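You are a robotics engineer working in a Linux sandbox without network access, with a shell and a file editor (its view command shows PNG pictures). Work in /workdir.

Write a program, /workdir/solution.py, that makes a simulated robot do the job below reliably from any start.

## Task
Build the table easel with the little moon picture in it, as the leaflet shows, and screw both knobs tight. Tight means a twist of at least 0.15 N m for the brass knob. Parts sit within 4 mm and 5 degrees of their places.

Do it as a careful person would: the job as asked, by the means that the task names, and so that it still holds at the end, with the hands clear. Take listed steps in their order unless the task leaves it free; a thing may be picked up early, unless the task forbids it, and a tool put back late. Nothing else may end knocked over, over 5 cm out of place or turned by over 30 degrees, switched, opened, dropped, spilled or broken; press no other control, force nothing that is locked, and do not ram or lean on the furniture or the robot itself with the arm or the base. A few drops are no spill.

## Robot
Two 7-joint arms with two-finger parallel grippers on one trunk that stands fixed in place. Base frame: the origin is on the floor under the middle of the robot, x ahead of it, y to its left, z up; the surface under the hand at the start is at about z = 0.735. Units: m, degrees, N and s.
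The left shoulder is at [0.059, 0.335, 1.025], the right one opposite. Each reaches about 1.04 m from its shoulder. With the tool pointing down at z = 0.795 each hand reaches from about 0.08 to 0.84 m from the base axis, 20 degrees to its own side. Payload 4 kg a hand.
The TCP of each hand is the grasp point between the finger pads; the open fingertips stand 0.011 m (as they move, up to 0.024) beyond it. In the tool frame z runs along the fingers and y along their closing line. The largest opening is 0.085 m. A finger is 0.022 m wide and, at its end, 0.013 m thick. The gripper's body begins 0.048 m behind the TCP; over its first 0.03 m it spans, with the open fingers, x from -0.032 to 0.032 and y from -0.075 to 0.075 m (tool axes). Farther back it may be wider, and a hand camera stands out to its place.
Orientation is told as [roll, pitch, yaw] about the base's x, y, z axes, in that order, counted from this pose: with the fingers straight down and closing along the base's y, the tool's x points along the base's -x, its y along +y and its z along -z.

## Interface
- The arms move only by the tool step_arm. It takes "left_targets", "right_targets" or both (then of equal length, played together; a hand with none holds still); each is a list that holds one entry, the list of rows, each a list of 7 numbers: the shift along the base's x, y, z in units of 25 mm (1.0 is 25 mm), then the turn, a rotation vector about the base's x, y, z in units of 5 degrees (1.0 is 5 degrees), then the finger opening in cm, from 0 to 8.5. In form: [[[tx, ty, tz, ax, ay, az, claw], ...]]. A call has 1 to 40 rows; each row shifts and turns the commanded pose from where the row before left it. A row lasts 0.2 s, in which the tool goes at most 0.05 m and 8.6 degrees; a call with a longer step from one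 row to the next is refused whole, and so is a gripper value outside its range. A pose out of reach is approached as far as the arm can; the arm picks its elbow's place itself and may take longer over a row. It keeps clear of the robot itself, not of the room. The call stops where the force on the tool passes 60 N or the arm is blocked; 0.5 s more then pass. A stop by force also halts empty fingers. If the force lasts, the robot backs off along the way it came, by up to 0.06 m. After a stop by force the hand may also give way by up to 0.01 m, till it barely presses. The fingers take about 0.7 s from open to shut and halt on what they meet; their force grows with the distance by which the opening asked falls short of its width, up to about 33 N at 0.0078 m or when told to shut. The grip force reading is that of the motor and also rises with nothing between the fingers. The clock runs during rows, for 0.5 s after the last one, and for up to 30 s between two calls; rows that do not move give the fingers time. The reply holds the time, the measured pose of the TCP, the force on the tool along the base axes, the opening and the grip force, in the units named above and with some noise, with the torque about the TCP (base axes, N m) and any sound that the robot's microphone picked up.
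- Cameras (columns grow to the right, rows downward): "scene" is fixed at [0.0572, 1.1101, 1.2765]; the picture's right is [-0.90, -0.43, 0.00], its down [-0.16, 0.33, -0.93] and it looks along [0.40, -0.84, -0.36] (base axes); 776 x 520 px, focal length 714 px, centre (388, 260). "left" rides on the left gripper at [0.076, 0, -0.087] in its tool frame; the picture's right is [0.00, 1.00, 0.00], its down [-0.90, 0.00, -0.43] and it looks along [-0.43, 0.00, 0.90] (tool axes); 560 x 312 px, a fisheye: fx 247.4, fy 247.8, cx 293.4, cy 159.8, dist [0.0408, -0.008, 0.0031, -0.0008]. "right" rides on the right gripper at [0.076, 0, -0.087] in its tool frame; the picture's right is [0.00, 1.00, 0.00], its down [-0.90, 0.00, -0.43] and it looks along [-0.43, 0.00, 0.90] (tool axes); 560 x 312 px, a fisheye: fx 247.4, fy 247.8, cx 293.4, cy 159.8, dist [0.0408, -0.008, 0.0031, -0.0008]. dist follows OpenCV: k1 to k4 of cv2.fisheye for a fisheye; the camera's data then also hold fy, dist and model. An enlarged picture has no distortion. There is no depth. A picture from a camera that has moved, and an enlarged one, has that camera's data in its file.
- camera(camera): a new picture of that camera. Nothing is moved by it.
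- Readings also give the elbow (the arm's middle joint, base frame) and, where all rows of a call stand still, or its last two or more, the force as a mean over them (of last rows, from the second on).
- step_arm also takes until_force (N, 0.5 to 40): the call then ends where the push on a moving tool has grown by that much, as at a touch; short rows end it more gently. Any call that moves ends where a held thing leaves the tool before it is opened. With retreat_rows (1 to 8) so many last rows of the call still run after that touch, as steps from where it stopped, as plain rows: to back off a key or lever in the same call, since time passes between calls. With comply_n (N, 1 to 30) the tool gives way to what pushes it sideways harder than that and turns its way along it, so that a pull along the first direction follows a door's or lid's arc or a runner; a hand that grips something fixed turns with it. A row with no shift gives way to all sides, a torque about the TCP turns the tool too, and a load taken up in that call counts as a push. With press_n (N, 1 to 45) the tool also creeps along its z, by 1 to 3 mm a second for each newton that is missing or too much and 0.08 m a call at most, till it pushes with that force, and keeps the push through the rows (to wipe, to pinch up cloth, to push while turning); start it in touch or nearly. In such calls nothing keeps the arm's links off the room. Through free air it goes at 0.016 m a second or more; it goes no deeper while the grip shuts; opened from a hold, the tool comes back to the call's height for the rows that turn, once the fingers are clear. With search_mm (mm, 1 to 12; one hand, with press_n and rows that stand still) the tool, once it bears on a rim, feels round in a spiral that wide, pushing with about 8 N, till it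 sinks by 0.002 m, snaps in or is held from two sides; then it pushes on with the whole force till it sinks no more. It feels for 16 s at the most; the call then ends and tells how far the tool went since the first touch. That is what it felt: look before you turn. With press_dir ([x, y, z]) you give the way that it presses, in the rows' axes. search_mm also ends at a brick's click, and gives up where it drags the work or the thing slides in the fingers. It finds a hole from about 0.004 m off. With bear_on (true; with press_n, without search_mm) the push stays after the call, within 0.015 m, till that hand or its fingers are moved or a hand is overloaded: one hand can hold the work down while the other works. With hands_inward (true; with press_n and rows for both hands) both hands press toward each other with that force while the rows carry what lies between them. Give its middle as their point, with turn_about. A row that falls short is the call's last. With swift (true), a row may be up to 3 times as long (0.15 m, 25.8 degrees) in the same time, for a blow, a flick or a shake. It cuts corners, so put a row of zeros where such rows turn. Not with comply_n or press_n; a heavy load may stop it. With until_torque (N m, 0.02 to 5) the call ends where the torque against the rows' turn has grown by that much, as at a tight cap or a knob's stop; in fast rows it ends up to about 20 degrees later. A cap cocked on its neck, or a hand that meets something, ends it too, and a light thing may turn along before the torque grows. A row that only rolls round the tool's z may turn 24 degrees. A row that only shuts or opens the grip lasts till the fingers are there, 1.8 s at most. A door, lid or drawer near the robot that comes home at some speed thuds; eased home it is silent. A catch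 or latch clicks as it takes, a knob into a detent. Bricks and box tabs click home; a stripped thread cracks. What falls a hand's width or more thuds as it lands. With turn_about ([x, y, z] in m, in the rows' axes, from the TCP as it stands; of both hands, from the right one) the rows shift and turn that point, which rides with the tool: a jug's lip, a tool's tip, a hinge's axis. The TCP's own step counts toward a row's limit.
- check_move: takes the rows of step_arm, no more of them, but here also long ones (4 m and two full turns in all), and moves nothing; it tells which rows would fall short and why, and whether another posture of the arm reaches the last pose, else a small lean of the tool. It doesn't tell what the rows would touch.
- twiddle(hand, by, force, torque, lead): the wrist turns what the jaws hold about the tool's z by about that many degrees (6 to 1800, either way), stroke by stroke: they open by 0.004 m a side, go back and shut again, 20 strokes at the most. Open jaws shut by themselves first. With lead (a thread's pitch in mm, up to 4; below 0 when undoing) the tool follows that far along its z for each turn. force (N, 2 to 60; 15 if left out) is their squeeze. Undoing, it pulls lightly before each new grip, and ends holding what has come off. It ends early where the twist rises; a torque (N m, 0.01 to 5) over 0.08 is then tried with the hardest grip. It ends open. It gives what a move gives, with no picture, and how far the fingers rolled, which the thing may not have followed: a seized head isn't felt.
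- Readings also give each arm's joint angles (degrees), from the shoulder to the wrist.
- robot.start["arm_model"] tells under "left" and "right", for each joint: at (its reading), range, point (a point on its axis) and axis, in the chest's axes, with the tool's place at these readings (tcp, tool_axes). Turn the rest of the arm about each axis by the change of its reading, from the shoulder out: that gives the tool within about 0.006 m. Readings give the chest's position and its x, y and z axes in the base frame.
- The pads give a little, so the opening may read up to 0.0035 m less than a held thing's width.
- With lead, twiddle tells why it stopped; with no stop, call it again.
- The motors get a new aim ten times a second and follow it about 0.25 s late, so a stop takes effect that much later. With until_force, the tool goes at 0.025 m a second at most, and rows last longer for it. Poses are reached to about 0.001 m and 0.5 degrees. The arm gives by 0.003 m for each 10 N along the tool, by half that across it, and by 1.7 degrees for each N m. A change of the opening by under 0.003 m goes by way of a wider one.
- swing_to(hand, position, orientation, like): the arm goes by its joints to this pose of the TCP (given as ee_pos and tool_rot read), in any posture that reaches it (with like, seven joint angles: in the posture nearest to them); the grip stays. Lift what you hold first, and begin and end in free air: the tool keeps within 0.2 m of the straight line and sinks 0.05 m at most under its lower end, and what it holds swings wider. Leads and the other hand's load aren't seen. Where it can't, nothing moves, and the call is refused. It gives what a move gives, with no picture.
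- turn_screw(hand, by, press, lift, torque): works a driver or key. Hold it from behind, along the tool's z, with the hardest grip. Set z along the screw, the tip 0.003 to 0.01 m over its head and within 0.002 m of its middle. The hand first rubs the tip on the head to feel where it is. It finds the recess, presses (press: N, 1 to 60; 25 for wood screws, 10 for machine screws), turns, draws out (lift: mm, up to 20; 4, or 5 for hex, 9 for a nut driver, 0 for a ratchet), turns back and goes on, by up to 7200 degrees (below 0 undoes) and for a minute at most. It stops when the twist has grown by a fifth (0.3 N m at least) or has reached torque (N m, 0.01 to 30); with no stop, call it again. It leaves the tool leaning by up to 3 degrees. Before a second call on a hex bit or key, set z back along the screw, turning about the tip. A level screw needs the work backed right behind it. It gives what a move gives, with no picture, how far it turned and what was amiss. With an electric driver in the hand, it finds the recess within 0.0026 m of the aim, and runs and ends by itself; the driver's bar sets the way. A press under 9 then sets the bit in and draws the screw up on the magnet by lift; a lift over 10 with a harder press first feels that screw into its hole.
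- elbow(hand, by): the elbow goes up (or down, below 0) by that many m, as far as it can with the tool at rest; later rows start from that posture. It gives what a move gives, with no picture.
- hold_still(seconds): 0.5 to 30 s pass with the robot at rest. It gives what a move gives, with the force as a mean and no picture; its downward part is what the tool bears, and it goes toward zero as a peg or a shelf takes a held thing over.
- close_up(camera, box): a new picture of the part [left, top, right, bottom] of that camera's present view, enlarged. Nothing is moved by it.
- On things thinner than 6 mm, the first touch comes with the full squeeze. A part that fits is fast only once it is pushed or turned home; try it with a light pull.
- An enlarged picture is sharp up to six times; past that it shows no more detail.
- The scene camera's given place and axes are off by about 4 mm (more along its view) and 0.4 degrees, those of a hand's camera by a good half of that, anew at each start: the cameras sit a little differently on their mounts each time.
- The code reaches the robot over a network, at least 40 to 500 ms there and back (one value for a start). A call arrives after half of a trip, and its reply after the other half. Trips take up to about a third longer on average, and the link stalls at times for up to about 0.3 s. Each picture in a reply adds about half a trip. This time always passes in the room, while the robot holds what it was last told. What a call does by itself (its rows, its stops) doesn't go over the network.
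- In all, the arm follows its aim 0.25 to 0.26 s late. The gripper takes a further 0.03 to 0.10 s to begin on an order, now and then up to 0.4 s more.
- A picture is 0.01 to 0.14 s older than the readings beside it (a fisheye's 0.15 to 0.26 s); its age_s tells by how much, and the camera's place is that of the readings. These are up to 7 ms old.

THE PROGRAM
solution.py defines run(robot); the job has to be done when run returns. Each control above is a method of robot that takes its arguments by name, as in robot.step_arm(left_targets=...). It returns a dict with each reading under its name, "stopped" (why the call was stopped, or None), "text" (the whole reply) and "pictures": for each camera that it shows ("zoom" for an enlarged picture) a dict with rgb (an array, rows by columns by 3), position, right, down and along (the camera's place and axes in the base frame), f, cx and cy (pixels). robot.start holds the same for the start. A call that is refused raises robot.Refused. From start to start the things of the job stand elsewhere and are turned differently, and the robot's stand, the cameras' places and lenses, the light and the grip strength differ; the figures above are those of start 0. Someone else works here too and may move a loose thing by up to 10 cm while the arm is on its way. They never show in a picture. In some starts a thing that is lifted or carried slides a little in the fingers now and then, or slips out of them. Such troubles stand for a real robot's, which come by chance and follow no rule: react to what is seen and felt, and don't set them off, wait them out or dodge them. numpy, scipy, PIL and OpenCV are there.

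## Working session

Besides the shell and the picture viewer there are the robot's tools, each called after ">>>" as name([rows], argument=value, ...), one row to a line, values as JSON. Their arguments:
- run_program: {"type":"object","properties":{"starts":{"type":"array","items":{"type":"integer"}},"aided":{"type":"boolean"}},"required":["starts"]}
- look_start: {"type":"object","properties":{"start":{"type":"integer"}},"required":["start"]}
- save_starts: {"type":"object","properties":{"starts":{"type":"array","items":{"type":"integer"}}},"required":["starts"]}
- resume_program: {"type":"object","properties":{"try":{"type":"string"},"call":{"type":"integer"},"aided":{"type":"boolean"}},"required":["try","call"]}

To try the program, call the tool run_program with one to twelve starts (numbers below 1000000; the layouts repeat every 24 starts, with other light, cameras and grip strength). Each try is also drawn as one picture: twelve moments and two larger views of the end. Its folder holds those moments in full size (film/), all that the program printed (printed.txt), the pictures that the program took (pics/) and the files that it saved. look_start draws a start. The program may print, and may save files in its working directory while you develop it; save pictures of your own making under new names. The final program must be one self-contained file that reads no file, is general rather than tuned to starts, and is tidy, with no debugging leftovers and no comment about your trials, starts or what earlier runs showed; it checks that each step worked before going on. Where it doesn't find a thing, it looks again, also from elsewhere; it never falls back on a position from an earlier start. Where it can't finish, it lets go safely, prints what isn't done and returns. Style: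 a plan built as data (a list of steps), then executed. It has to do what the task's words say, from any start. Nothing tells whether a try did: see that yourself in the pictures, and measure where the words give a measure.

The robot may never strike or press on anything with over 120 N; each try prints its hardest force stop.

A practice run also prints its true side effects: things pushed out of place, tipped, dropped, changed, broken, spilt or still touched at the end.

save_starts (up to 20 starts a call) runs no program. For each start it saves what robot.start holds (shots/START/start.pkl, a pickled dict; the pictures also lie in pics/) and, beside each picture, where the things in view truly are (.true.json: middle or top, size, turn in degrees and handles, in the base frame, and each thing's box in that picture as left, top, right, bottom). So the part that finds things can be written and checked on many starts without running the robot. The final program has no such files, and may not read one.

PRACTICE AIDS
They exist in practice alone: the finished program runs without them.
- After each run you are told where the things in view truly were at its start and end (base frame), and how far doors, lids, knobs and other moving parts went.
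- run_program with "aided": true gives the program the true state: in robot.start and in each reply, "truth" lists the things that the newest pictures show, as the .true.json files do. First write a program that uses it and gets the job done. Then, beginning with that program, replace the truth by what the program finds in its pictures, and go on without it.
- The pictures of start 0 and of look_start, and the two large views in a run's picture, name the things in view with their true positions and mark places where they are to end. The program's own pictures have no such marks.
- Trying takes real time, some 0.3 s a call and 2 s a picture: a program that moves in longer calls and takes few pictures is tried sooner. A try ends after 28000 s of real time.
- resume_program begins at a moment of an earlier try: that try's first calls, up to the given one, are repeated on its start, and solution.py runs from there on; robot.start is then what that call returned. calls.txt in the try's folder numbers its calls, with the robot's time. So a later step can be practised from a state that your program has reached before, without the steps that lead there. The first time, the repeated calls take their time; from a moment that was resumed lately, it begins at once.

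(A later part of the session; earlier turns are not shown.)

```bash
cd /workdir; dev/tr.sh 026_start25 310 441 175 | sed -E 's/ n[0-9]+ p/ p/; s/<screw_tight\/[a-z_]+>//' | awk 'NR<22 || NR>44' | cut -c1-170
```

```text
   refit base True (421.1 -30.6 734.8 | 0.0 0.0 70.5) moved (1.7 -0.4 0.0 | 0.0 0.0 -0.2) [0.65]
   sits knob True (-1.1 1.1 1.9 | -0.0 0.0 -0.0) [0.92]
      base (421.1 -30.6 734.8 | 0.0 0.0 70.5)  
      picture (432.3 -34.6 798.7 | -10.6 0.0 70.5) placed 
      picture holder (616.8 140.0 735.0 | 0.0 0.0 -101.7)  
      ledge (420.4 -30.3 784.1 | -10.0 0.0 70.5) placed 
      top bar (399.8 -23.0 899.1 | -10.6 0.0 70.5) placed 
      mast (410.3 -79.9 749.9 | 10.6 -0.0 -109.5) placed 
      mast (443.7 14.4 749.8 | 10.6 -0.0 -109.5) placed 
      knob (380.0 -69.0 921.9 | -5.4 -9.2 10.9) placed 
      knob (370.0 206.3 735.0 | -0.0 0.0 4.5)  
== 9 screw the first knob tight call 310 cpu106
311 t653.0 L p[362.3 -49.9 1007.4] r[-0.8 -11.1 -15.2] F[-0.2 -0.2 0.4] T[0.02 0.0 0.04] w43.7   <park/tr>
312 t655.5 elbow {hand: left by: 0.4}  L p[362.4 -49.5 1007.0] r[-0.8 -11.1 -15.2] F[0.5 0.2 0.5] T[0.01 -0.03 0.01] w43.7   <park/travel>
313 t661.4 L p[350.1 332.6 1068.1] r[8.9 19.8 -177.3] F[0.8 0.0 -0.1] T[0.02 0.02 0.02] w43.7   <park/tr>
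314 t662.6 L p[350.5 331.3 1068.3] r[8.8 19.8 -177.4] F[0.7 -0.3 -0.9] T[-0.02 0.02 0.03] w85.2   <park/set_claw>
317 t666.2 R p[401.4 -115.1 1027.4] r[-25.6 -4.2 178.2] F[-0.9 0.2 -0.2] T[0.02 0.01 -0.07] w84.9   <aim/tr>
   refit base True (420.1 -31.5 734.8 | 0.0 0.0 70.3) moved (-1.2 0.6 0.0 | -0.0 -0.0 -0.2) [0.67]
319 t668.6 R p[364.1 -63.5 1004.4] r[5.1 9.2 -169.4] F[0.1 -0.5 -0.7] T[0.0 -0.03 -0.01] w84.9   <go/tr>
   refit base True (420.0 -31.0 734.8 | 0.0 0.0 70.2) moved (0.4 0.3 -0.0 | -0.0 -0.0 -0.1) [0.62 0.64]
321 t670.3 R p[364.2 -63.8 1004.4] r[5.1 9.2 -169.0] F[0.1 0.0 0.3] T[-0.03 0.04 0.03] w45.2   
345 t735.9 R p[373.6 -69.0 945.7] r[-6.7 8.3 121.1] F[0.5 0.0 -0.3] T[0.0 -0.01 0.01] w36.0   <regrip/set_claw>
346 t742.0 {until_torque: 0.3}  R p[373.2 -69.0 945.7] r[-7.2 -7.8 22.8] F[-0.1 0.5 0.0] T[-0.02 -0.02 0.04] w36.0   <regrip/roll>
347 t743.4 R p[373.3 -69.2 945.6] r[-7.1 -7.9 22.6] F[0.7 0.1 0.3] T[0.01 0.0 -0.02] w25.6   <run_down/regrip>
348 t749.6 {until_torque: 0.1}  R p[373.3 -68.5 945.2] r[-6.4 8.2 120.8] F[-0.2 0.7 -0.1] T[-0.04 0.04 -0.04] w25.6   <run_down/roll>
349 t750.5 R p[373.0 -68.8 945.3] r[-6.5 8.1 120.9] F[-0.8 -0.8 0.5] T[0.02 0.03 -0.01] w25.6   <run_down/regrip>
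350 t751.6 R p[373.1 -68.8 945.4] r[-6.5 8.2 120.9] F[0.8 0.4 -0.5] T[-0.03 0.01 -0.01] w35.9   <regrip/set_claw>
351 t757.6 {until_torque: 0.3}  R p[372.8 -67.9 944.1] r[-7.3 -7.4 22.8] F[-0.1 -0.5 -0.9] T[-0.02 0.01 0.01] w35.9   <regrip/roll>
352 t759.3 R p[373.2 -67.7 944.9] r[-7.3 -7.4 22.6] F[0.9 -0.1 0.6] T[0.02 0.03 0.03] w25.6   <run_down/regrip>
353 t765.4 {until_torque: 0.1}  R p[373.2 -68.3 945.4] r[-6.1 8.1 121.0] F[0.4 0.0 0.0] T[0.01 0.01 0.03] w25.4   <run_down/roll>
354 t766.3 R p[373.4 -68.4 945.3] r[-6.1 8.1 121.0] F[-0.5 0.4 0.9] T[0.03 0.01 0.0] w25.4   <run_down/regrip>
355 t767.3 R p[373.4 -68.4 945.4] r[-6.1 8.1 121.0] F[-0.6 -0.5 -0.2] T[0.02 0.03 0.02] w36.4   <regrip/set_claw>
356 t773.4 {until_torque: 0.3}  R p[373.3 -68.7 946.3] r[-6.8 -7.4 21.7] F[-0.5 -0.6 0.0] T[-0.02 -0.01 -0.03] w36.7   <regrip/roll>
357 t774.9 R p[373.2 -68.3 946.2] r[-6.9 -7.4 21.6] F[-0.9 -0.1 2.5] T[-0.05 0.02 0.01] w26.1   <run_down/regrip>
358 t781.1 {until_torque: 0.1}  R p[374.1 -68.1 945.9] r[-6.3 8.1 120.0] F[0.2 0.2 -0.2] T[0.01 -0.02 0.01] w26.1   <run_down/roll>
359 t782.0 R p[374.2 -68.1 945.9] r[-6.3 8.0 120.0] F[-1.1 0.4 0.1] T[0.0 -0.03 0.02] w26.1   <run_down/regrip>
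360 t783.4 R p[374.2 -68.1 945.9] r[-6.3 8.0 120.0] F[-0.2 -0.4 -0.2] T[0.0 0.0 0.0] w36.5   <regrip/set_claw>
361 t789.5 {until_torque: 0.3}  R p[374.6 -67.6 946.0] r[-7.0 -7.3 22.2] F[0.3 -0.2 -0.5] T[0.01 0.0 0.0] w36.1   <regrip/roll>
362 t791.2 R p[374.5 -68.0 946.0] r[-7.0 -7.4 22.1] F[-0.6 0.3 -0.4] T[0.01 0.02 0.0] w25.4   <run_down/regrip>
363 t793.6 {until_torque: 0.1}  R p[374.2 -68.8 945.9] r[3.1 -9.6 -40.8] F[-0.8 0.3 0.3] T[0.0 0.03 -0.06] w25.3 STOP[row 7 (right hand): the torque grew by the amount as
364 t794.4 R p[374.2 -68.7 945.9] r[3.1 -9.7 -40.8] F[0.9 -0.4 -0.2] T[0.04 0.02 -0.07] w25.3   <tighten/regrip>
365 t795.5 R p[374.2 -68.7 945.9] r[3.1 -9.6 -40.5] F[0.2 0.3 0.0] T[-0.03 0.0 0.0] w37.0   <regrip/set_claw>
366 t797.0 R p[374.1 -68.9 946.0] r[3.1 -9.7 -40.5] F[-0.2 -0.7 -0.4] T[-0.04 -0.02 0.02] w25.3   <tighten/regrip>
367 t798.9 {press_n: 10}  R p[374.3 -68.6 945.8] r[3.2 -9.9 -40.6] F[-1.6 -2.0 11.3] T[-0.04 0.0 -0.03] w25.3   <run_down/tighten>
368 t799.8 {press_n: 10}  R p[374.5 -69.0 945.3] r[4.1 -9.4 -48.1] F[-4.0 -2.9 8.5] T[-0.08 0.06 0.18] w25.3   <tighten/roll>
369 t800.7 {press_n: 10}  R p[374.0 -69.0 945.1] r[5.1 -9.1 -52.2] F[-2.7 -2.1 9.9] T[-0.02 0.01 0.2] w25.3   <tighten/roll>
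370 t801.5 {press_n: 10}  R p[374.2 -69.0 944.9] r[5.6 -8.9 -56.3] F[-2.6 -2.6 8.8] T[-0.09 0.07 0.21] w25.3   <tighten/roll>
371 t802.4 {press_n: 10}  R p[374.5 -68.9 944.2] r[6.2 -8.4 -60.2] F[-2.7 -1.4 7.8] T[-0.04 0.05 0.19] w25.6   <tighten/roll>
372 t803.3 {press_n: 10}  R p[374.6 -69.0 943.4] r[6.7 -7.8 -64.1] F[-2.9 -1.7 8.1] T[-0.03 0.05 0.16] w26.1   <tighten/roll>
373 t804.2 {press_n: 10}  R p[374.9 -68.9 942.7] r[7.2 -7.2 -68.5] F[-2.4 -2.3 8.5] T[-0.03 -0.01 0.12] w26.1   <tighten/roll>
374 t805.0 {press_n: 10}  R p[374.6 -69.0 941.8] r[7.8 -6.7 -72.3] F[-1.9 -1.4 7.9] T[-0.01 0.02 0.13] w26.1   <tighten/roll>
375 t805.9 {press_n: 10}  R p[375.0 -68.6 941.3] r[8.4 -6.1 -76.6] F[-2.0 -0.9 7.7] T[0.02 -0.01 0.01] w25.7   <tighten/roll>
376 t806.8 R p[374.8 -68.5 941.3] r[8.3 -6.1 -76.6] F[-0.9 -0.3 3.2] T[0.0 -0.04 0.06] w25.7   <tighten/regrip>
377 t807.9 R p[375.3 -69.5 940.2] r[8.3 -6.1 -76.6] F[-0.2 -0.4 -0.5] T[0.02 -0.05 -0.01] w35.8   <regrip/set_claw>
378 t809.1 R p[373.2 -69.4 944.2] r[8.3 -6.2 -76.6] F[-0.5 -0.5 0.5] T[-0.04 0.03 0.02] w25.5   <tighten/regrip>
379 t811.0 {press_n: 10}  R p[374.4 -69.1 942.3] r[8.5 -6.1 -76.7] F[-2.3 -2.3 8.7] T[-0.01 0.05 -0.03] w25.5   <run_down/tighten>
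380 t811.9 {press_n: 10}  R p[374.3 -69.0 941.3] r[9.1 -4.6 -84.2] F[-2.8 -0.9 8.8] T[-0.09 0.06 0.14] w25.2   <tighten/roll>
381 t812.8 R p[374.3 -68.9 941.4] r[9.1 -4.6 -84.3] F[-1.9 -1.6 2.6] T[-0.01 0.02 0.13] w25.2   <tighten/regrip>
382 t813.8 R p[374.3 -68.7 940.3] r[9.1 -4.6 -84.9] F[0.0 1.3 0.1] T[0.02 0.01 0.01] w36.5   <regrip/set_claw>
383 t815.1 R p[373.5 -69.5 945.4] r[9.0 -4.6 -84.8] F[0.4 0.2 0.2] T[-0.01 0.05 -0.01] w24.9   <tighten/regrip>
384 t817.0 {press_n: 10}  R p[373.8 -69.2 943.5] r[9.3 -4.7 -84.9] F[-2.7 -2.1 10.1] T[-0.05 0.04 -0.02] w24.9   <run_down/tighten>
385 t817.9 {press_n: 10}  R p[373.5 -69.0 942.7] r[9.7 -3.7 -91.9] F[-2.2 -1.5 9.2] T[-0.09 0.02 0.2] w25.6   <tighten/roll>
386 t818.7 {press_n: 10}  R p[373.9 -69.2 942.2] r[10.0 -2.8 -95.9] F[-2.8 -1.1 7.8] T[-0.06 0.05 0.18] w26.2   <tighten/roll>
387 t819.7 {press_n: 10}  R p[374.4 -69.0 941.6] r[9.9 -2.1 -100.0] F[-1.9 -0.1 8.0] T[-0.04 0.04 0.13] w26.2   <tighten/roll>
388 t820.6 R p[374.4 -69.1 941.6] r[10.0 -2.1 -100.1] F[-1.2 1.1 2.2] T[0.02 0.05 0.14] w26.2   <tighten/regrip>
389 t821.6 R p[374.3 -69.4 940.1] r[9.9 -2.1 -100.4] F[0.0 -0.1 -1.3] T[0.01 0.0 0.02] w36.0   <regrip/set_claw>
390 t822.9 R p[374.2 -69.9 944.1] r[9.8 -2.1 -100.4] F[-0.1 -1.1 -0.3] T[-0.03 0.07 -0.03] w26.0   <tighten/regrip>
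391 t824.8 {press_n: 10}  R p[374.4 -69.3 942.7] r[10.1 -2.1 -100.4] F[-2.3 -2.0 7.8] T[-0.05 0.02 -0.03] w26.0   <run_down/tighten>
392 t825.7 {press_n: 10}  R p[374.6 -69.1 941.5] r[10.4 -0.7 -108.2] F[-2.4 -1.8 6.8] T[-0.05 0.04 0.01] w25.6   <tighten/roll>
393 t826.5 R p[374.9 -69.3 941.6] r[10.3 -0.8 -108.2] F[-1.2 -0.3 4.1] T[-0.01 0.06 0.07] w25.6   <run_down/regrip>
394 t828.0 R p[374.9 -69.3 941.6] r[10.3 -0.8 -108.3] F[-0.7 0.7 -0.2] T[-0.01 0.03 0.01] w35.9   <regrip/set_claw>
395 t831.8 {until_torque: 0.3}  R p[375.3 -69.5 940.1] r[-8.7 -5.8 33.3] F[-0.3 -1.1 0.1] T[0.01 0.03 -0.01] w35.9   <regrip/roll>
396 t833.1 R p[373.9 -69.4 943.8] r[-8.7 -5.9 33.3] F[-0.8 0.4 -1.6] T[0.05 0.01 0.0] w25.7   <run_down/regrip>
397 t834.2 {until_torque: 0.1}  R p[375.5 -69.4 944.1] r[-8.3 -7.2 24.7] F[0.4 0.0 -0.5] T[0.1 0.01 -0.08] w25.4 STOP[row 3 (right hand): the torque grew by the amount as
398 t835.1 R p[375.3 -69.2 944.0] r[-8.4 -7.2 24.7] F[1.4 0.0 -0.1] T[0.07 -0.01 -0.12] w25.4   <tighten/regrip>
399 t836.2 R p[374.0 -69.6 943.9] r[-8.4 -7.2 24.7] F[-0.3 0.3 0.6] T[-0.01 -0.03 -0.05] w36.1   <regrip/set_claw>
400 t838.3 elbow {hand: right by: 0.4}  R p[374.0 -69.6 944.0] r[-8.4 -7.2 24.7] F[-0.1 0.0 -0.2] T[0.0 -0.04 0.0] w36.1   <tighten/regrip>
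401 t839.5 R p[373.8 -69.6 944.9] r[-8.4 -7.2 24.7] F[-0.1 -0.2 0.2] T[-0.06 -0.01 0.01] w25.1   <tighten/regrip>
402 t841.4 {press_n: 10}  R p[374.8 -68.9 943.9] r[-8.4 -7.5 24.7] F[-2.4 -1.4 9.1] T[-0.03 0.01 -0.03] w25.1   <run_down/tighten>
403 t842.3 {press_n: 10}  R p[374.1 -68.1 943.4] r[-7.4 -8.6 17.4] F[-2.0 -0.5 8.8] T[-0.13 0.06 0.21] w25.1   <tighten/roll>
404 t843.2 {press_n: 10}  R p[374.4 -68.1 942.6] r[-6.6 -9.2 13.5] F[-2.6 -0.1 8.5] T[-0.07 0.0 0.22] w25.7   <tighten/roll>
405 t844.1 {press_n: 10}  R p[374.8 -67.9 942.0] r[-6.0 -9.4 9.2] F[-2.3 -1.1 9.6] T[-0.12 0.01 0.17] w26.1   <tighten/roll>
406 t845.0 {press_n: 10}  R p[374.7 -67.8 941.2] r[-5.4 -10.1 5.5] F[-2.2 0.1 7.8] T[-0.1 -0.03 0.16] w26.1   <tighten/roll>
407 t846.0 R p[375.1 -68.8 941.4] r[-5.1 -9.8 5.1] F[-0.2 1.9 4.1] T[-0.04 -0.03 0.14] w26.1   <tighten/regrip>
408 t847.5 R p[374.9 -68.9 941.3] r[-5.1 -9.8 5.3] F[-0.1 0.2 0.5] T[0.0 0.01 -0.02] w36.2   <regrip/set_claw>
409 t848.8 R p[373.9 -69.3 944.3] r[-5.1 -9.7 4.8] F[-1.0 -0.1 0.6] T[-0.01 0.08 -0.02] w26.0   <tighten/regrip>
410 t850.7 {press_n: 10}  R p[375.1 -68.7 942.1] r[-5.3 -9.9 4.9] F[-3.2 -0.8 11.6] T[-0.11 -0.04 -0.02] w26.0   <run_down/tighten>
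411 t851.6 {press_n: 10}  R p[375.1 -68.8 941.1] r[-3.8 -10.6 -3.1] F[-1.6 1.0 9.4] T[-0.16 -0.04 0.11] w26.0   <tighten/roll>
412 t852.4 R p[374.4 -69.6 941.1] r[-3.6 -10.5 -3.1] F[-1.5 0.9 2.1] T[-0.02 -0.04 0.11] w26.0   <tighten/regrip>
413 t853.5 R p[374.4 -70.2 940.1] r[-3.8 -10.2 -3.2] F[0.0 0.5 0.5] T[0.02 0.0 0.02] w36.3   <regrip/set_claw>
414 t854.8 R p[374.3 -69.8 944.9] r[-3.8 -10.2 -3.2] F[0.1 0.4 -0.9] T[-0.07 0.05 0.0] w25.7   <tighten/regrip>
415 t856.6 {press_n: 10}  R p[375.8 -68.6 941.1] r[-3.7 -10.6 -3.3] F[0.0 0.1 8.5] T[-0.11 -0.06 -0.01] w25.7   <run_down/tighten>
416 t857.5 R p[375.9 -69.0 941.3] r[-3.9 -10.3 -3.3] F[-0.2 2.6 3.2] T[0.02 -0.06 -0.02] w25.7   <tighten/regrip>
417 t859.0 R p[375.7 -69.0 941.2] r[-3.9 -10.4 -3.4] F[-0.1 -0.9 1.3] T[0.0 0.02 0.01] w35.9   <regrip/set_claw>
418 t860.3 R p[374.8 -69.5 941.6] r[-3.8 -10.4 -3.4] F[0.7 0.0 0.1] T[0.07 -0.01 0.01] w25.5   <tighten/regrip>
419 t862.1 {press_n: 10}  R p[376.3 -68.9 941.1] r[-3.8 -10.7 -3.4] F[-1.9 -0.3 10.7] T[-0.12 -0.01 -0.04] w25.5   <run_down/tighten>
420 t863.0 R p[375.2 -69.7 941.2] r[-3.7 -10.3 -3.5] F[0.3 -0.6 2.4] T[-0.08 -0.06 -0.04] w25.5   <run_down/regrip>
421 t864.1 R p[374.4 -70.0 939.6] r[-3.7 -10.3 -3.5] F[0.5 0.7 2.4] T[-0.04 -0.01 0.0] w36.0   <regrip/set_claw>
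422 t865.6 {until_torque: 0.3}  R p[374.7 -70.1 939.3] r[-9.3 -6.2 30.9] F[-2.1 -0.2 3.3] T[-0.07 -0.01 -0.05] w36.0   <regrip/roll>
423 t866.9 R p[374.1 -70.0 944.4] r[-9.3 -6.1 30.9] F[1.1 0.3 -1.1] T[-0.03 0.06 0.04] w25.5   <run_down/regrip>
424 t868.2 {until_torque: 0.1}  R p[374.2 -69.0 945.1] r[-7.3 -8.6 13.8] F[-0.7 0.2 -0.8] T[-0.07 0.06 -0.05] w25.5 STOP[row 3 (right hand): the torque grew by the amount
425 t869.1 R p[374.3 -69.1 945.0] r[-7.2 -8.6 13.8] F[0.9 0.7 -0.9] T[0.01 0.06 -0.05] w25.5   <tighten/regrip>
426 t870.1 R p[374.2 -69.1 945.0] r[-7.2 -8.6 13.8] F[0.2 0.4 -0.2] T[0.0 0.01 -0.04] w35.9   <regrip/set_claw>
427 t871.6 R p[374.3 -69.1 945.4] r[-7.2 -8.5 13.8] F[-0.6 1.1 -0.4] T[0.04 0.03 0.02] w25.6   <tighten/regrip>
428 t873.5 {press_n: 10}  R p[375.0 -68.1 944.8] r[-7.3 -9.1 13.8] F[-2.0 1.0 10.3] T[-0.02 -0.05 -0.06] w25.6   <run_down/tighten>
429 t874.4 {press_n: 10}  R p[374.8 -67.8 943.7] r[-6.3 -9.9 6.4] F[-1.9 1.9 7.8] T[-0.09 -0.05 0.13] w25.3   <tighten/roll>
430 t875.2 {press_n: 10}  R p[374.9 -67.3 943.2] r[-5.4 -10.5 2.2] F[-1.1 2.7 7.6] T[-0.13 -0.04 0.2] w25.7   <tighten/roll>
431 t876.2 {press_n: 10}  R p[376.5 -66.7 943.1] r[-4.5 -10.6 -1.6] F[0.0 3.6 7.5] T[-0.05 -0.05 0.3] w25.7   <tighten/roll>
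432 t877.1 {press_n: 10}  R p[377.0 -66.8 942.6] r[-3.5 -11.0 -5.8] F[0.7 3.0 7.3] T[0.02 -0.08 0.27] w26.1   <tighten/roll>
433 t878.0 R p[376.7 -67.2 942.4] r[-3.6 -11.1 -5.8] F[0.6 2.6 5.1] T[-0.01 -0.09 0.22] w26.1   
434 t879.5 R p[377.0 -67.1 942.3] r[-3.7 -11.0 -5.6] F[-0.3 0.1 -0.5] T[0.0 0.03 0.0] w45.1   <open_and_leave/set_claw>
435 t881.1 R p[364.2 -64.7 997.2] r[-4.0 -10.6 -6.6] F[0.2 -0.3 0.1] T[0.03 -0.03 -0.04] w44.7   
   refit base False (420.0 -31.0 734.8 | 0.0 0.0 70.2) moved (0.0 0.0 0.0 | 0.0 0.0 0.0) [0.09]
   sits knob False (-0.9 2.3 -4.5 | 0.0 -0.0 0.0) [0.55]
437 t883.7 R p[364.2 -64.6 997.2] r[-4.0 -10.6 -6.6] F[-0.1 -1.2 0.2] T[0.02 0.01 0.01] w84.6   <aim/set_claw>
438 t891.5 R p[504.3 -139.6 984.2] r[34.3 -39.5 80.6] F[-0.1 0.0 1.2] T[0.04 0.01 -0.01] w84.6   <aim/tr>
   refit base False (420.0 -31.0 734.8 | 0.0 0.0 70.2) moved (0.0 0.0 0.0 | 0.0 0.0 0.0) [0.09 0.2]
   sits knob False (-1.7 3.6 -1.7 | -0.0 0.0 0.0) [0.49 0.49]
440 t900.6 R p[378.5 4.4 1045.0] r[-8.5 -12.0 0.2] F[0.4 -1.1 -0.4] T[-0.01 0.03 -0.01] w84.6   <aim/tr>
   refit base False (420.0 -31.0 734.8 | 0.0 0.0 70.2) moved (0.0 0.0 0.0 | 0.0 0.0 0.0) [0.09 0.2 0.11]
   sits knob False (-1.7 3.3 -1.9 | -0.0 0.0 0.0) [0.5 0.47 0.6]
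!! TROUBLE the knob does not sit in its place screw_tight/confirm
      base (420.0 -31.0 734.8 | 0.0 0.0 70.2)  
      picture (431.2 -35.0 798.7 | -10.6 0.0 70.2) placed 
      picture holder (616.8 140.0 735.0 | 0.0 0.0 -101.7)  
      ledge (419.3 -30.7 784.1 | -10.0 0.0 70.2) placed 
      top bar (398.8 -23.3 899.1 | -10.6 0.0 70.2) placed 
      mast (409.0 -80.2 749.9 | 10.6 -0.0 -109.8) placed 
      mast (442.9 13.9 749.8 | 10.6 -0.0 -109.8) placed 
      knob (378.6 -69.2 921.9 | -5.4 -9.2 10.6) placed lost
      knob (370.0 206.3 735.0 | -0.0 0.0 4.5)  
== 9 screw the first knob tight call 441 cpu112
```

View /workdir/runs/026_start25/film.png

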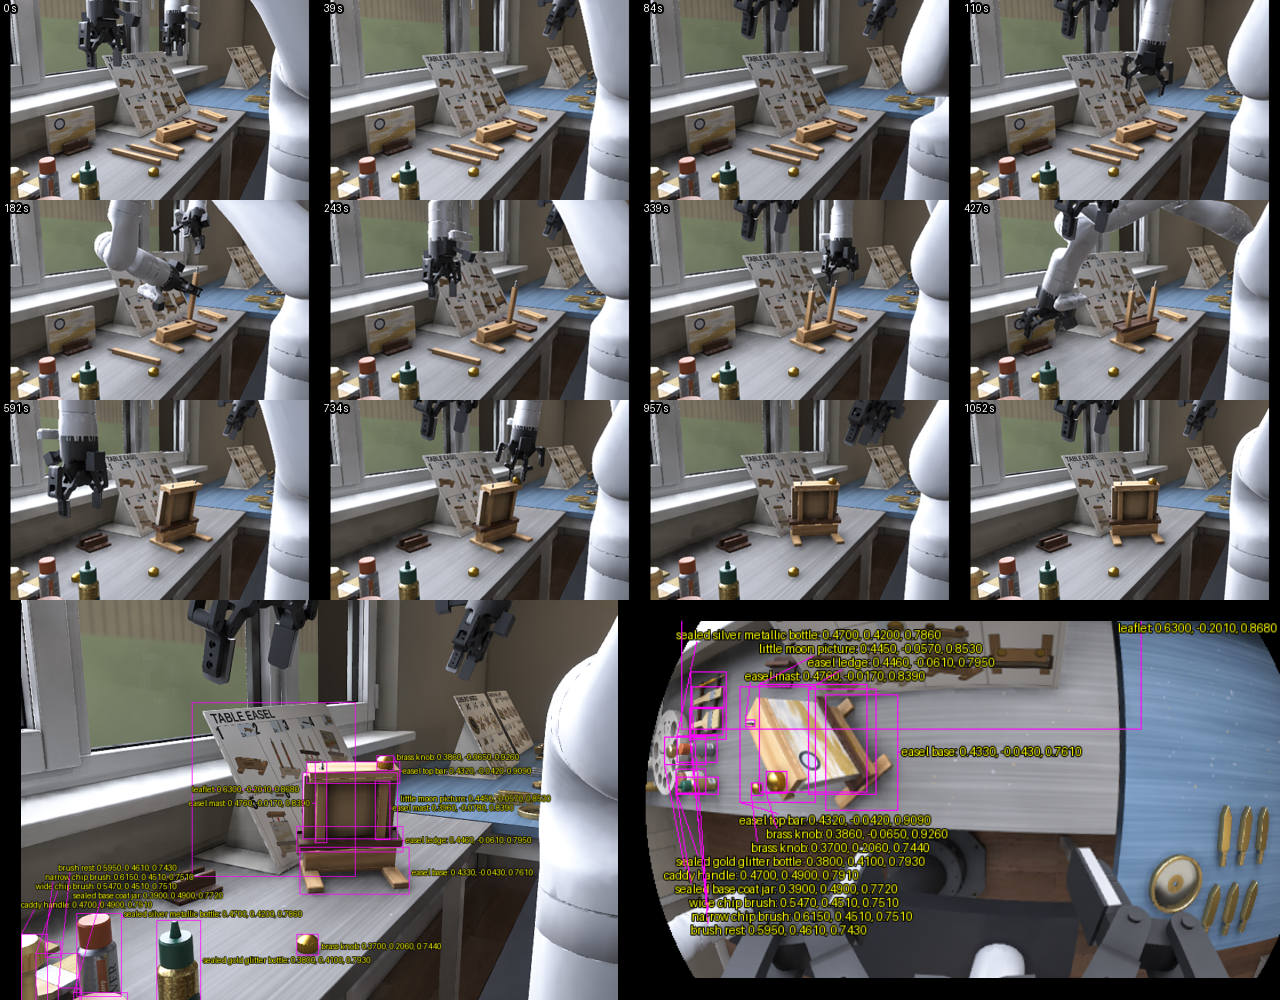

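```bash
cd /workdir; cat > dev/tw.py <<'EOF'
import re,sys,numpy as np
from scipy.spatial.transform import Rotation as R
for r in sys.argv[1:]:
    print(r); prev=None; out=''
    for l in open(f'/workdir/runs/{r}/trace.txt'):
        if l.startswith('!!') and 'screw' in l: out+='\n'+l.strip()[:80]
        if l.startswith('== ') and 'screw' in l: out+='\n'+l.strip()
        m=re.search(r'^(\d+) .* ([LR]) n\d+ p(\[.*?\]) r(\[.*?\]) F(\[.*?\]) T(\[.*?\]) w([\d.]+)',l)
        if not m: continue
        p,rot,F,T=(np.array(eval(m[k])) for k in (3,4,5,6)); M=R.from_euler('xyz',rot,degrees=True); z=M.apply([0,0,-1])
        d=0 if prev is None else (M*prev.inv()).as_rotvec(degrees=True)@z; prev=M
        if 'tighten/roll' in l: out+=' %.2f/%.1f/%.0f'%(-T@z,float(m[7]),p[2]%100)
        elif 'run_down/tighten/drive' in l: out+='\n   %s press z%.1f:'%(m[1],p[2]%100)
        elif 'run_down/roll' in l: out+=' [%d%s]'%(d%360 if d<-20 else d,'S%.2f'%(-T@z) if 'STOP' in l else '')
    print(out)
EOF
python3 dev/tw.py 026_start30 026_start36 026_start37 026_start39 | cut -c1-260; grep -h "grip_force\|grip force" runs/026_start30/calls.txt | head -2; head -5 runs/026_start30/calls.txt
```

```text
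026_start30

== 9 screw the first knob tight call 366 cpu99 [281] [275] [275] [275] [275] [275] [258S-0.12]
   417 press z45.9: 0.20/25.4/46 0.19/25.4/46 0.21/25.4/45 0.18/26.0/44 0.14/26.0/44 0.08/26.0/42
   428 press z40.9:
   432 press z41.2:
   436 press z41.1: [10S-0.07]
   445 press z43.7: 0.26/25.6/43 0.23/26.0/42
   451 press z42.1:
   455 press z42.3:
   459 press z42.2: [4S-0.07]
   468 press z41.8:
   472 press z41.7:
   476 press z41.8:
   480 press z41.5: [7S-0.09]
   488 press z43.2: 0.19/25.3/42
   493 press z42.3: 0.28/25.6/42
   498 press z41.6:
   502 press z41.1: [10S0.02]
   511 press z43.0: 0.12/25.7/42 0.17/25.2/43 0.25/25.2/43
   518 press z42.9: 0.30/25.7/43 0.11/24.6/43 0.22/23.9/43 0.00/0.0/43 -0.00/0.0/43 0.03/0.0/44 0.08/0.0/44 0.04/0.0/44 0.04/0.0/43 0.10/0.0/44 0.07/0.0/43 0.04/0.0/43 0.05/0.0/43
!! TROUBLE the knob is not between the fingers screw_tight/run_down/regrip
== 9 screw the first knob tight call 538 cpu101
!! TROUBLE the easel is no longer where it was screw_tight
== 9 screw the first knob tight call 544 cpu102 [3S-0.16]
   569 press z47.3: -0.01/25.6/46 0.14/25.4/45 0.26/25.6/44 0.23/25.6/43 0.19/25.7/43 0.09/25.7/42
   579 press z41.9:
   583 press z41.6:
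   587 press z41.7: [7S-0.08]
   596 press z42.6: 0.25/25.5/42
   601 press z41.3:
   605 press z41.3:
   609 press z42.6: 0.16/26.0/41 [14S-0.06]
   619 press z43.0: 0.28/25.1/42
   624 press z41.7:
   628 press z41.2:
   632 press z41.3: [5S-0.05]
   641 press z42.0: 0.11/25.5/41
   646 press z41.6:
   650 press z41.3:
   654 press z41.2: [7S-0.07]
   662 press z42.7: 0.30/25.6/42 0.37/25.6/41
!! TROUBLE the knob does not sit in its place screw_tight/confirm
== 9 screw the first knob tight call 673 cpu110
!! TROUBLE the knob is not in sight screw_tight/review/search_table
== 9 screw the first knob tight call 691 cpu119
!! TROUBLE the knob is not in sight screw_tight/review/search_table
026_start36

== 9 screw the first knob tight call 357 cpu96 [274] [257] [256] [256] [256] [256] [256] [96S-0.02]
   414 press z46.3: 0.16/25.4/46 0.20/25.4/46 0.20/25.7/45 0.22/25.7/44 0.14/25.8/44 0.13/25.8/43 0.11/25.8/42
   425 press z43.1: 0.11/25.1/42
   430 press z40.9:
   434 press z41.8: [14S-0.05]
   443 press z44.6: 0.24/25.2/44 0.21/25.2/43 0.16/25.9/42
   450 press z42.5: 0.08/26.0/41
   455 press z40.6:
   459 press z40.5: [14S-0.05]
   468 press z44.2: 0.20/25.6/43 0.19/26.1/43 0.13/26.1/42
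   475 press z42.0:
   479 press z42.1:
   483 press z42.5: 0.14/26.1/42 [11S-0.07]
   493 press z44.6: 0.11/26.3/44 0.06/26.0/42 0.22/25.3/43 0.32/25.6/42 0.35/26.0/42
!! TROUBLE the knob does not sit in its place screw_tight/confirm
== 9 screw the first knob tight call 507 cpu102
!! TROUBLE the knob is not in sight screw_tight/review/search_table
== 9 screw the first knob tight call 524 cpu112
!! TROUBLE the knob is not in sight screw_tight/review/search_table
== 9 screw the first knob tight call 542 cpu122
!! TROUBLE the knob is not in sight screw_tight/review/search_table
== 9 screw the first knob tight call 560 cpu132
!! TROUBLE the knob is not in sight screw_tight/review/search_table
026_start37

== 9 screw the first knob tight call 336 cpu122 [267] [256] [255] [256] [256] [256] [255] [91S-0.05]
   391 press z45.5: 0.11/26.0/45 0.03/25.2/44 0.11/25.2/44 0.18/25.2/43 0.26/25.2/43 0.24/25.2/43
!! TROUBLE the knob does not sit in its place screw_tight/confirm
== 9 screw the first knob tight call 408 cpu126
!! TROUBLE the knob is out of reach screw_tight
== 9 screw the first knob tight call 411 cpu127
!! TROUBLE the knob is out of reach screw_tight
== 9 screw the first knob tight call 413 cpu127
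!! TROUBLE the knob is out of reach screw_tight
== 9 screw the first knob tight call 415 cpu127
!! TROUBLE the knob is out of reach screw_tight
026_start39

== 9 screw the first knob tight call 312 cpu90 [267] [256] [256] [257] [257] [257] [255] [88S-0.00]
   370 press z45.6: 0.18/26.2/46 0.18/26.2/46 0.24/26.2/46 0.30/26.2/46 0.29/26.2/45
== 11 screw the second knob tight call 436 cpu101 [273] [255] [256] [256] [256] [255] [256] [84S-0.08]
   491 press z45.2: 0.23/25.8/45 0.23/25.8/45 0.32/25.8/45 0.39/25.8/45
1 3.3 s step_arm
2 6.6 s step_arm
3 6.7 s close_up
4 7.0 s close_up
5 10.4 s step_arm
```

```bash
cd /workdir; for s in 51 26; do echo "--- $s"; grep -E '^==|TROUBLE|MOVE|sits|refit' runs/026_start$s/trace.txt | cut -c1-170 | awk '/== [68] /{c++} c>=1' | head -$([ $s = 51 ] && echo 48 || echo 24) | tail -$([ $s = 51 ] && echo 24 || echo 20); done; python3 - <<'EOF'
import pickle
def rec(f):
    o=[]
    with open(f,'rb') as h:
        try:
            while 1:o.append(pickle.load(h))
        except EOFError: return o
for s,lo,hi,names in((51,255,300,('knob','base')),(26,225,275,('picture','ledge'))):
    for n,T in rec(f'/workdir/runs/026_start{s}/truth.pkl'):
        if lo<=n<=hi: print(s,n,[(t['name'][-6:],t['centre'],t['yaw']) for t in T if t['name'].endswith(names)])
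EOF
```

```text
--- 51
   refit base True (538.2 -29.4 735.1 | -0.1 0.0 92.9) moved (-0.8 -1.7 -0.0 | -0.0 -0.0 0.1) [0.63, 0.64]
   refit knob True (504.0 -80.1 960.8 | -0.2 -10.7 2.9) moved (0.2 -0.5 -0.2 | 0.0 -0.0 0.0) [0.92, 0.25]
   refit base True (538.2 -28.8 735.1 | -0.1 0.0 92.9) moved (0.6 0.0 -0.0 | 0.0 -0.0 0.0) [0.26, 0.64, 0.66]
   refit knob True (510.8 -80.9 938.3 | -0.2 -10.7 2.8) moved (-0.4 -0.1 -0.3 | 0.0 -0.0 -0.0) [0.91, 0.2, 0.39]
   refit base True (537.8 -29.2 735.1 | -0.1 0.0 92.9) moved (-0.4 0.3 -0.0 | -0.0 -0.0 -0.1) [0.72]
   sits knob False (0.4 0.4 -1.2 | -0.0 -0.0 -0.0) [0.86]
   refit base True (536.5 -29.5 735.1 | -0.1 0.0 92.5) moved (-0.2 1.4 0.0 | 0.0 0.0 -0.4) [0.52, 0.57]
   sits knob False (0.8 0.3 -0.3 | 0.0 0.0 -0.0) [0.84, 0.75]
   refit base True (536.9 -29.3 735.2 | -0.1 0.0 92.8) moved (0.1 -0.5 0.1 | 0.0 0.0 0.3) [0.58, 0.5, 0.73]
   sits knob False (-0.2 0.3 -0.1 | 0.0 0.0 0.0) [0.83, 0.78, 0.88]
!! TROUBLE the knob does not sit in its place mount/carry_out/confirm
== 8 put the first knob on its stud call 272 cpu85
   MOVE knob left grip (0.0 0.0 25.2 | 180.0 0.0 -0.0) from (577.0 206.4 735.0 | -0.0 -0.0 3.9) to (514.0 -80.4 917.3 | -0.0 -10.7 2.8) mount
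   refit knob True (576.4 206.6 735.0 | -0.0 0.0 4.5) moved (-0.6 0.2 -0.0 | 0.0 0.0 0.7) [0.92]
   refit knob True (576.3 206.7 735.0 | -0.0 0.0 4.5) moved (-0.1 0.1 -0.0 | -0.0 0.0 -0.0) [0.94]
   refit base True (537.7 -29.0 735.2 | -0.1 0.0 93.0) moved (0.3 -0.8 -0.0 | 0.0 -0.0 0.2) [0.35, 0.62]
   refit knob True (505.6 -80.8 961.2 | -0.2 -10.7 2.8) moved (-0.0 -0.2 -0.4 | 0.0 -0.0 -0.0) [0.88, 0.23]
   refit base True (537.6 -28.7 735.2 | -0.1 0.0 93.1) moved (0.3 0.1 -0.0 | -0.0 0.0 0.1) [0.31, 0.63, 0.66]
   refit knob True (511.3 -80.3 939.5 | -0.2 -10.7 3.3) moved (0.3 -0.2 0.0 | -0.0 -0.0 -0.0) [0.89, 0.25, 0.52]
   refit base True (537.6 -26.4 735.2 | -0.1 0.0 93.0) moved (2.3 -0.1 -0.0 | -0.0 0.0 -0.1) [0.27, 0.45]
   refit knob True (504.4 -80.4 967.0 | 0.3 -10.6 2.8) moved (-1.1 0.4 5.8 | -0.0 0.0 0.0) [0.86, 0.49]
   refit base True (538.5 -29.2 735.2 | -0.1 0.0 93.2) moved (-2.9 -0.8 -0.0 | 0.0 0.0 0.1) [0.23, 0.56, 0.61]
   refit knob True (511.2 -78.5 941.7 | 0.0 -10.6 3.3) moved (0.7 -0.3 1.4 | 0.0 -0.0 0.0) [0.91, 0.52, 0.55]
   refit base True (539.3 -28.8 735.2 | -0.1 0.0 93.7) moved (0.4 -0.8 -0.0 | -0.0 0.0 0.5) [0.23, 0.59]
--- 26
== 6 stand the picture on the ledge call 228 cpu67
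   MOVE picture left grip (0.0 0.0 111.8 | 180.0 0.0 180.0) from (723.7 220.3 743.0 | 0.0 -0.0 -95.7) to (674.7 33.1 799.0 | -10.7 0.0 88.9) mount
   refit picture True (722.0 219.8 743.0 | -1.4 -0.0 -96.3) moved (0.6 -1.7 -0.0 | -1.4 -0.0 -0.6) [0.98]
   refit picture True (721.8 219.6 742.9 | -1.3 -0.0 -96.3) moved (0.3 -0.1 -0.0 | 0.1 0.0 -0.0) [0.96]
   refit base True (663.3 32.8 734.9 | -0.0 0.0 89.0) moved (-0.5 -0.9 -0.0 | -0.0 -0.0 0.0) [0.71, 0.72]
   refit picture True (700.2 33.7 844.0 | -11.0 -0.1 89.3) moved (0.8 -0.5 -0.8 | -0.2 -0.2 0.2) [0.51, 0.87]
   refit base True (663.1 33.0 734.9 | -0.0 0.0 89.0) moved (0.2 0.2 -0.0 | -0.0 -0.0 0.0) [0.55, 0.7, 0.79]
   refit picture True (677.4 31.9 820.4 | -10.8 -0.1 88.8) moved (-0.2 0.3 0.4 | 0.1 0.0 -0.2) [0.48, 0.83, 0.8]
   refit base True (663.4 32.5 734.9 | -0.1 0.0 88.9) moved (-0.5 -0.3 0.0 | -0.0 -0.0 -0.1) [0.79, 0.66]
   sits picture False (-3.7 -1.4 -0.1 | -1.5 -0.1 0.4) [0.93, 0.92]
   refit base True (663.2 32.5 734.9 | -0.0 0.0 89.0) moved (0.0 0.2 0.0 | 0.0 -0.0 0.1) [0.77, 0.67, 0.58]
   sits picture False (-4.4 -0.4 0.0 | -0.5 0.2 0.2) [0.83, 0.85, 0.91]
   refit base True (663.1 32.9 734.9 | -0.1 0.0 88.8) moved (0.4 0.1 0.0 | -0.0 0.0 -0.2) [0.65, 0.74, 0.6, 0.7]
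   sits picture False (-4.1 -0.8 0.2 | -0.7 0.3 0.5) [0.77, 0.97, 0.89, 0.87]
!! TROUBLE the picture does not sit in its place mount/carry_out/confirm
== 6 stand the picture on the ledge call 272 cpu75
!! TROUBLE the picture is not in sight mount/review/search_table
== 6 stand the picture on the ledge call 290 cpu89
!! TROUBLE the picture is not in sight mount/review/search_table
== 6 stand the picture on the ledge call 308 cpu102
51 267 [('l base', [0.521, -0.029, 0.761], 93.0), ('s knob', [0.512, -0.08, 0.931], -99.0), ('s knob', [0.577, 0.207, 0.744], -175.0)]
51 270 [('l base', [0.521, -0.029, 0.761], 93.0), ('s knob', [0.512, -0.08, 0.931], -99.0), ('s knob', [0.577, 0.207, 0.744], -175.0)]
51 272 [('l base', [0.521, -0.029, 0.761], 93.0), ('s knob', [0.512, -0.08, 0.931], -99.0), ('s knob', [0.577, 0.207, 0.744], -175.0)]
51 276 [('l base', [0.521, -0.029, 0.761], 93.0), ('s knob', [0.512, -0.08, 0.931], -99.0), ('s knob', [0.577, 0.207, 0.744], -175.0)]
51 277 [('l base', [0.521, -0.029, 0.761], 93.0), ('s knob', [0.512, -0.08, 0.931], -99.0), ('s knob', [0.577, 0.207, 0.744], -175.0)]
51 279 [('l base', [0.521, -0.029, 0.761], 93.0), ('s knob', [0.512, -0.08, 0.931], -99.0), ('s knob', [0.577, 0.207, 0.744], -175.0)]
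51 281 [('l base', [0.521, -0.029, 0.761], 93.0), ('s knob', [0.512, -0.08, 0.931], -99.0), ('s knob', [0.577, 0.207, 0.744], -175.0)]
51 289 [('l base', [0.521, -0.029, 0.761], 93.0), ('s knob', [0.512, -0.08, 0.931], -99.0), ('s knob', [0.505, -0.081, 0.97], -176.0)]
51 290 [('l base', [0.521, -0.029, 0.761], 93.0), ('s knob', [0.512, -0.08, 0.931], -99.0), ('s knob', [0.505, -0.081, 0.97], -176.0)]
51 293 [('l base', [0.521, -0.029, 0.761], 93.0), ('s knob', [0.512, -0.079, 0.931], -99.0), ('s knob', [0.51, -0.08, 0.949], -176.0)]
51 294 [('l base', [0.521, -0.029, 0.761], 93.0), ('s knob', [0.512, -0.079, 0.931], -99.0), ('s knob', [0.51, -0.08, 0.949], -176.0)]
51 296 [('l base', [0.521, -0.029, 0.761], 93.0), ('s knob', [0.512, -0.079, 0.931], -99.0), ('s knob', [0.51, -0.08, 0.949], -176.0)]
26 232 [(' ledge', [0.669, 0.034, 0.795], 89.0), ('icture', [0.725, 0.219, 0.798], -96.0)]
26 233 [(' ledge', [0.669, 0.034, 0.795], 89.0), ('icture', [0.725, 0.219, 0.798], -96.0)]
26 235 [(' ledge', [0.669, 0.034, 0.795], 89.0), ('icture', [0.725, 0.219, 0.798], -96.0)]
26 238 [(' ledge', [0.669, 0.034, 0.795], 89.0), ('icture', [0.725, 0.219, 0.798], -96.0)]
26 246 [(' ledge', [0.669, 0.034, 0.795], 89.0), ('icture', [0.689, 0.033, 0.899], 89.0)]
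26 247 [(' ledge', [0.669, 0.034, 0.795], 89.0), ('icture', [0.689, 0.033, 0.899], 89.0)]
26 253 [(' ledge', [0.669, 0.034, 0.795], 89.0), ('icture', [0.667, 0.032, 0.875], 89.0)]
26 254 [(' ledge', [0.669, 0.034, 0.795], 89.0), ('icture', [0.667, 0.032, 0.875], 89.0)]
26 256 [(' ledge', [0.669, 0.034, 0.795], 89.0), ('icture', [0.667, 0.032, 0.875], 89.0)]
26 266 [(' ledge', [0.669, 0.033, 0.795], 89.0), ('icture', [0.666, 0.029, 0.853], 89.0)]
26 267 [(' ledge', [0.669, 0.033, 0.795], 89.0), ('icture', [0.666, 0.029, 0.853], 89.0)]
26 270 [(' ledge', [0.669, 0.033, 0.795], 89.0), ('icture', [0.666, 0.029, 0.853], 89.0)]
26 272 [(' ledge', [0.669, 0.033, 0.795], 89.0), ('icture', [0.666, 0.029, 0.853], 89.0)]
26 275 [(' ledge', [0.669, 0.033, 0.795], 89.0), ('icture', [0.666, 0.029, 0.853], 89.0)]
```

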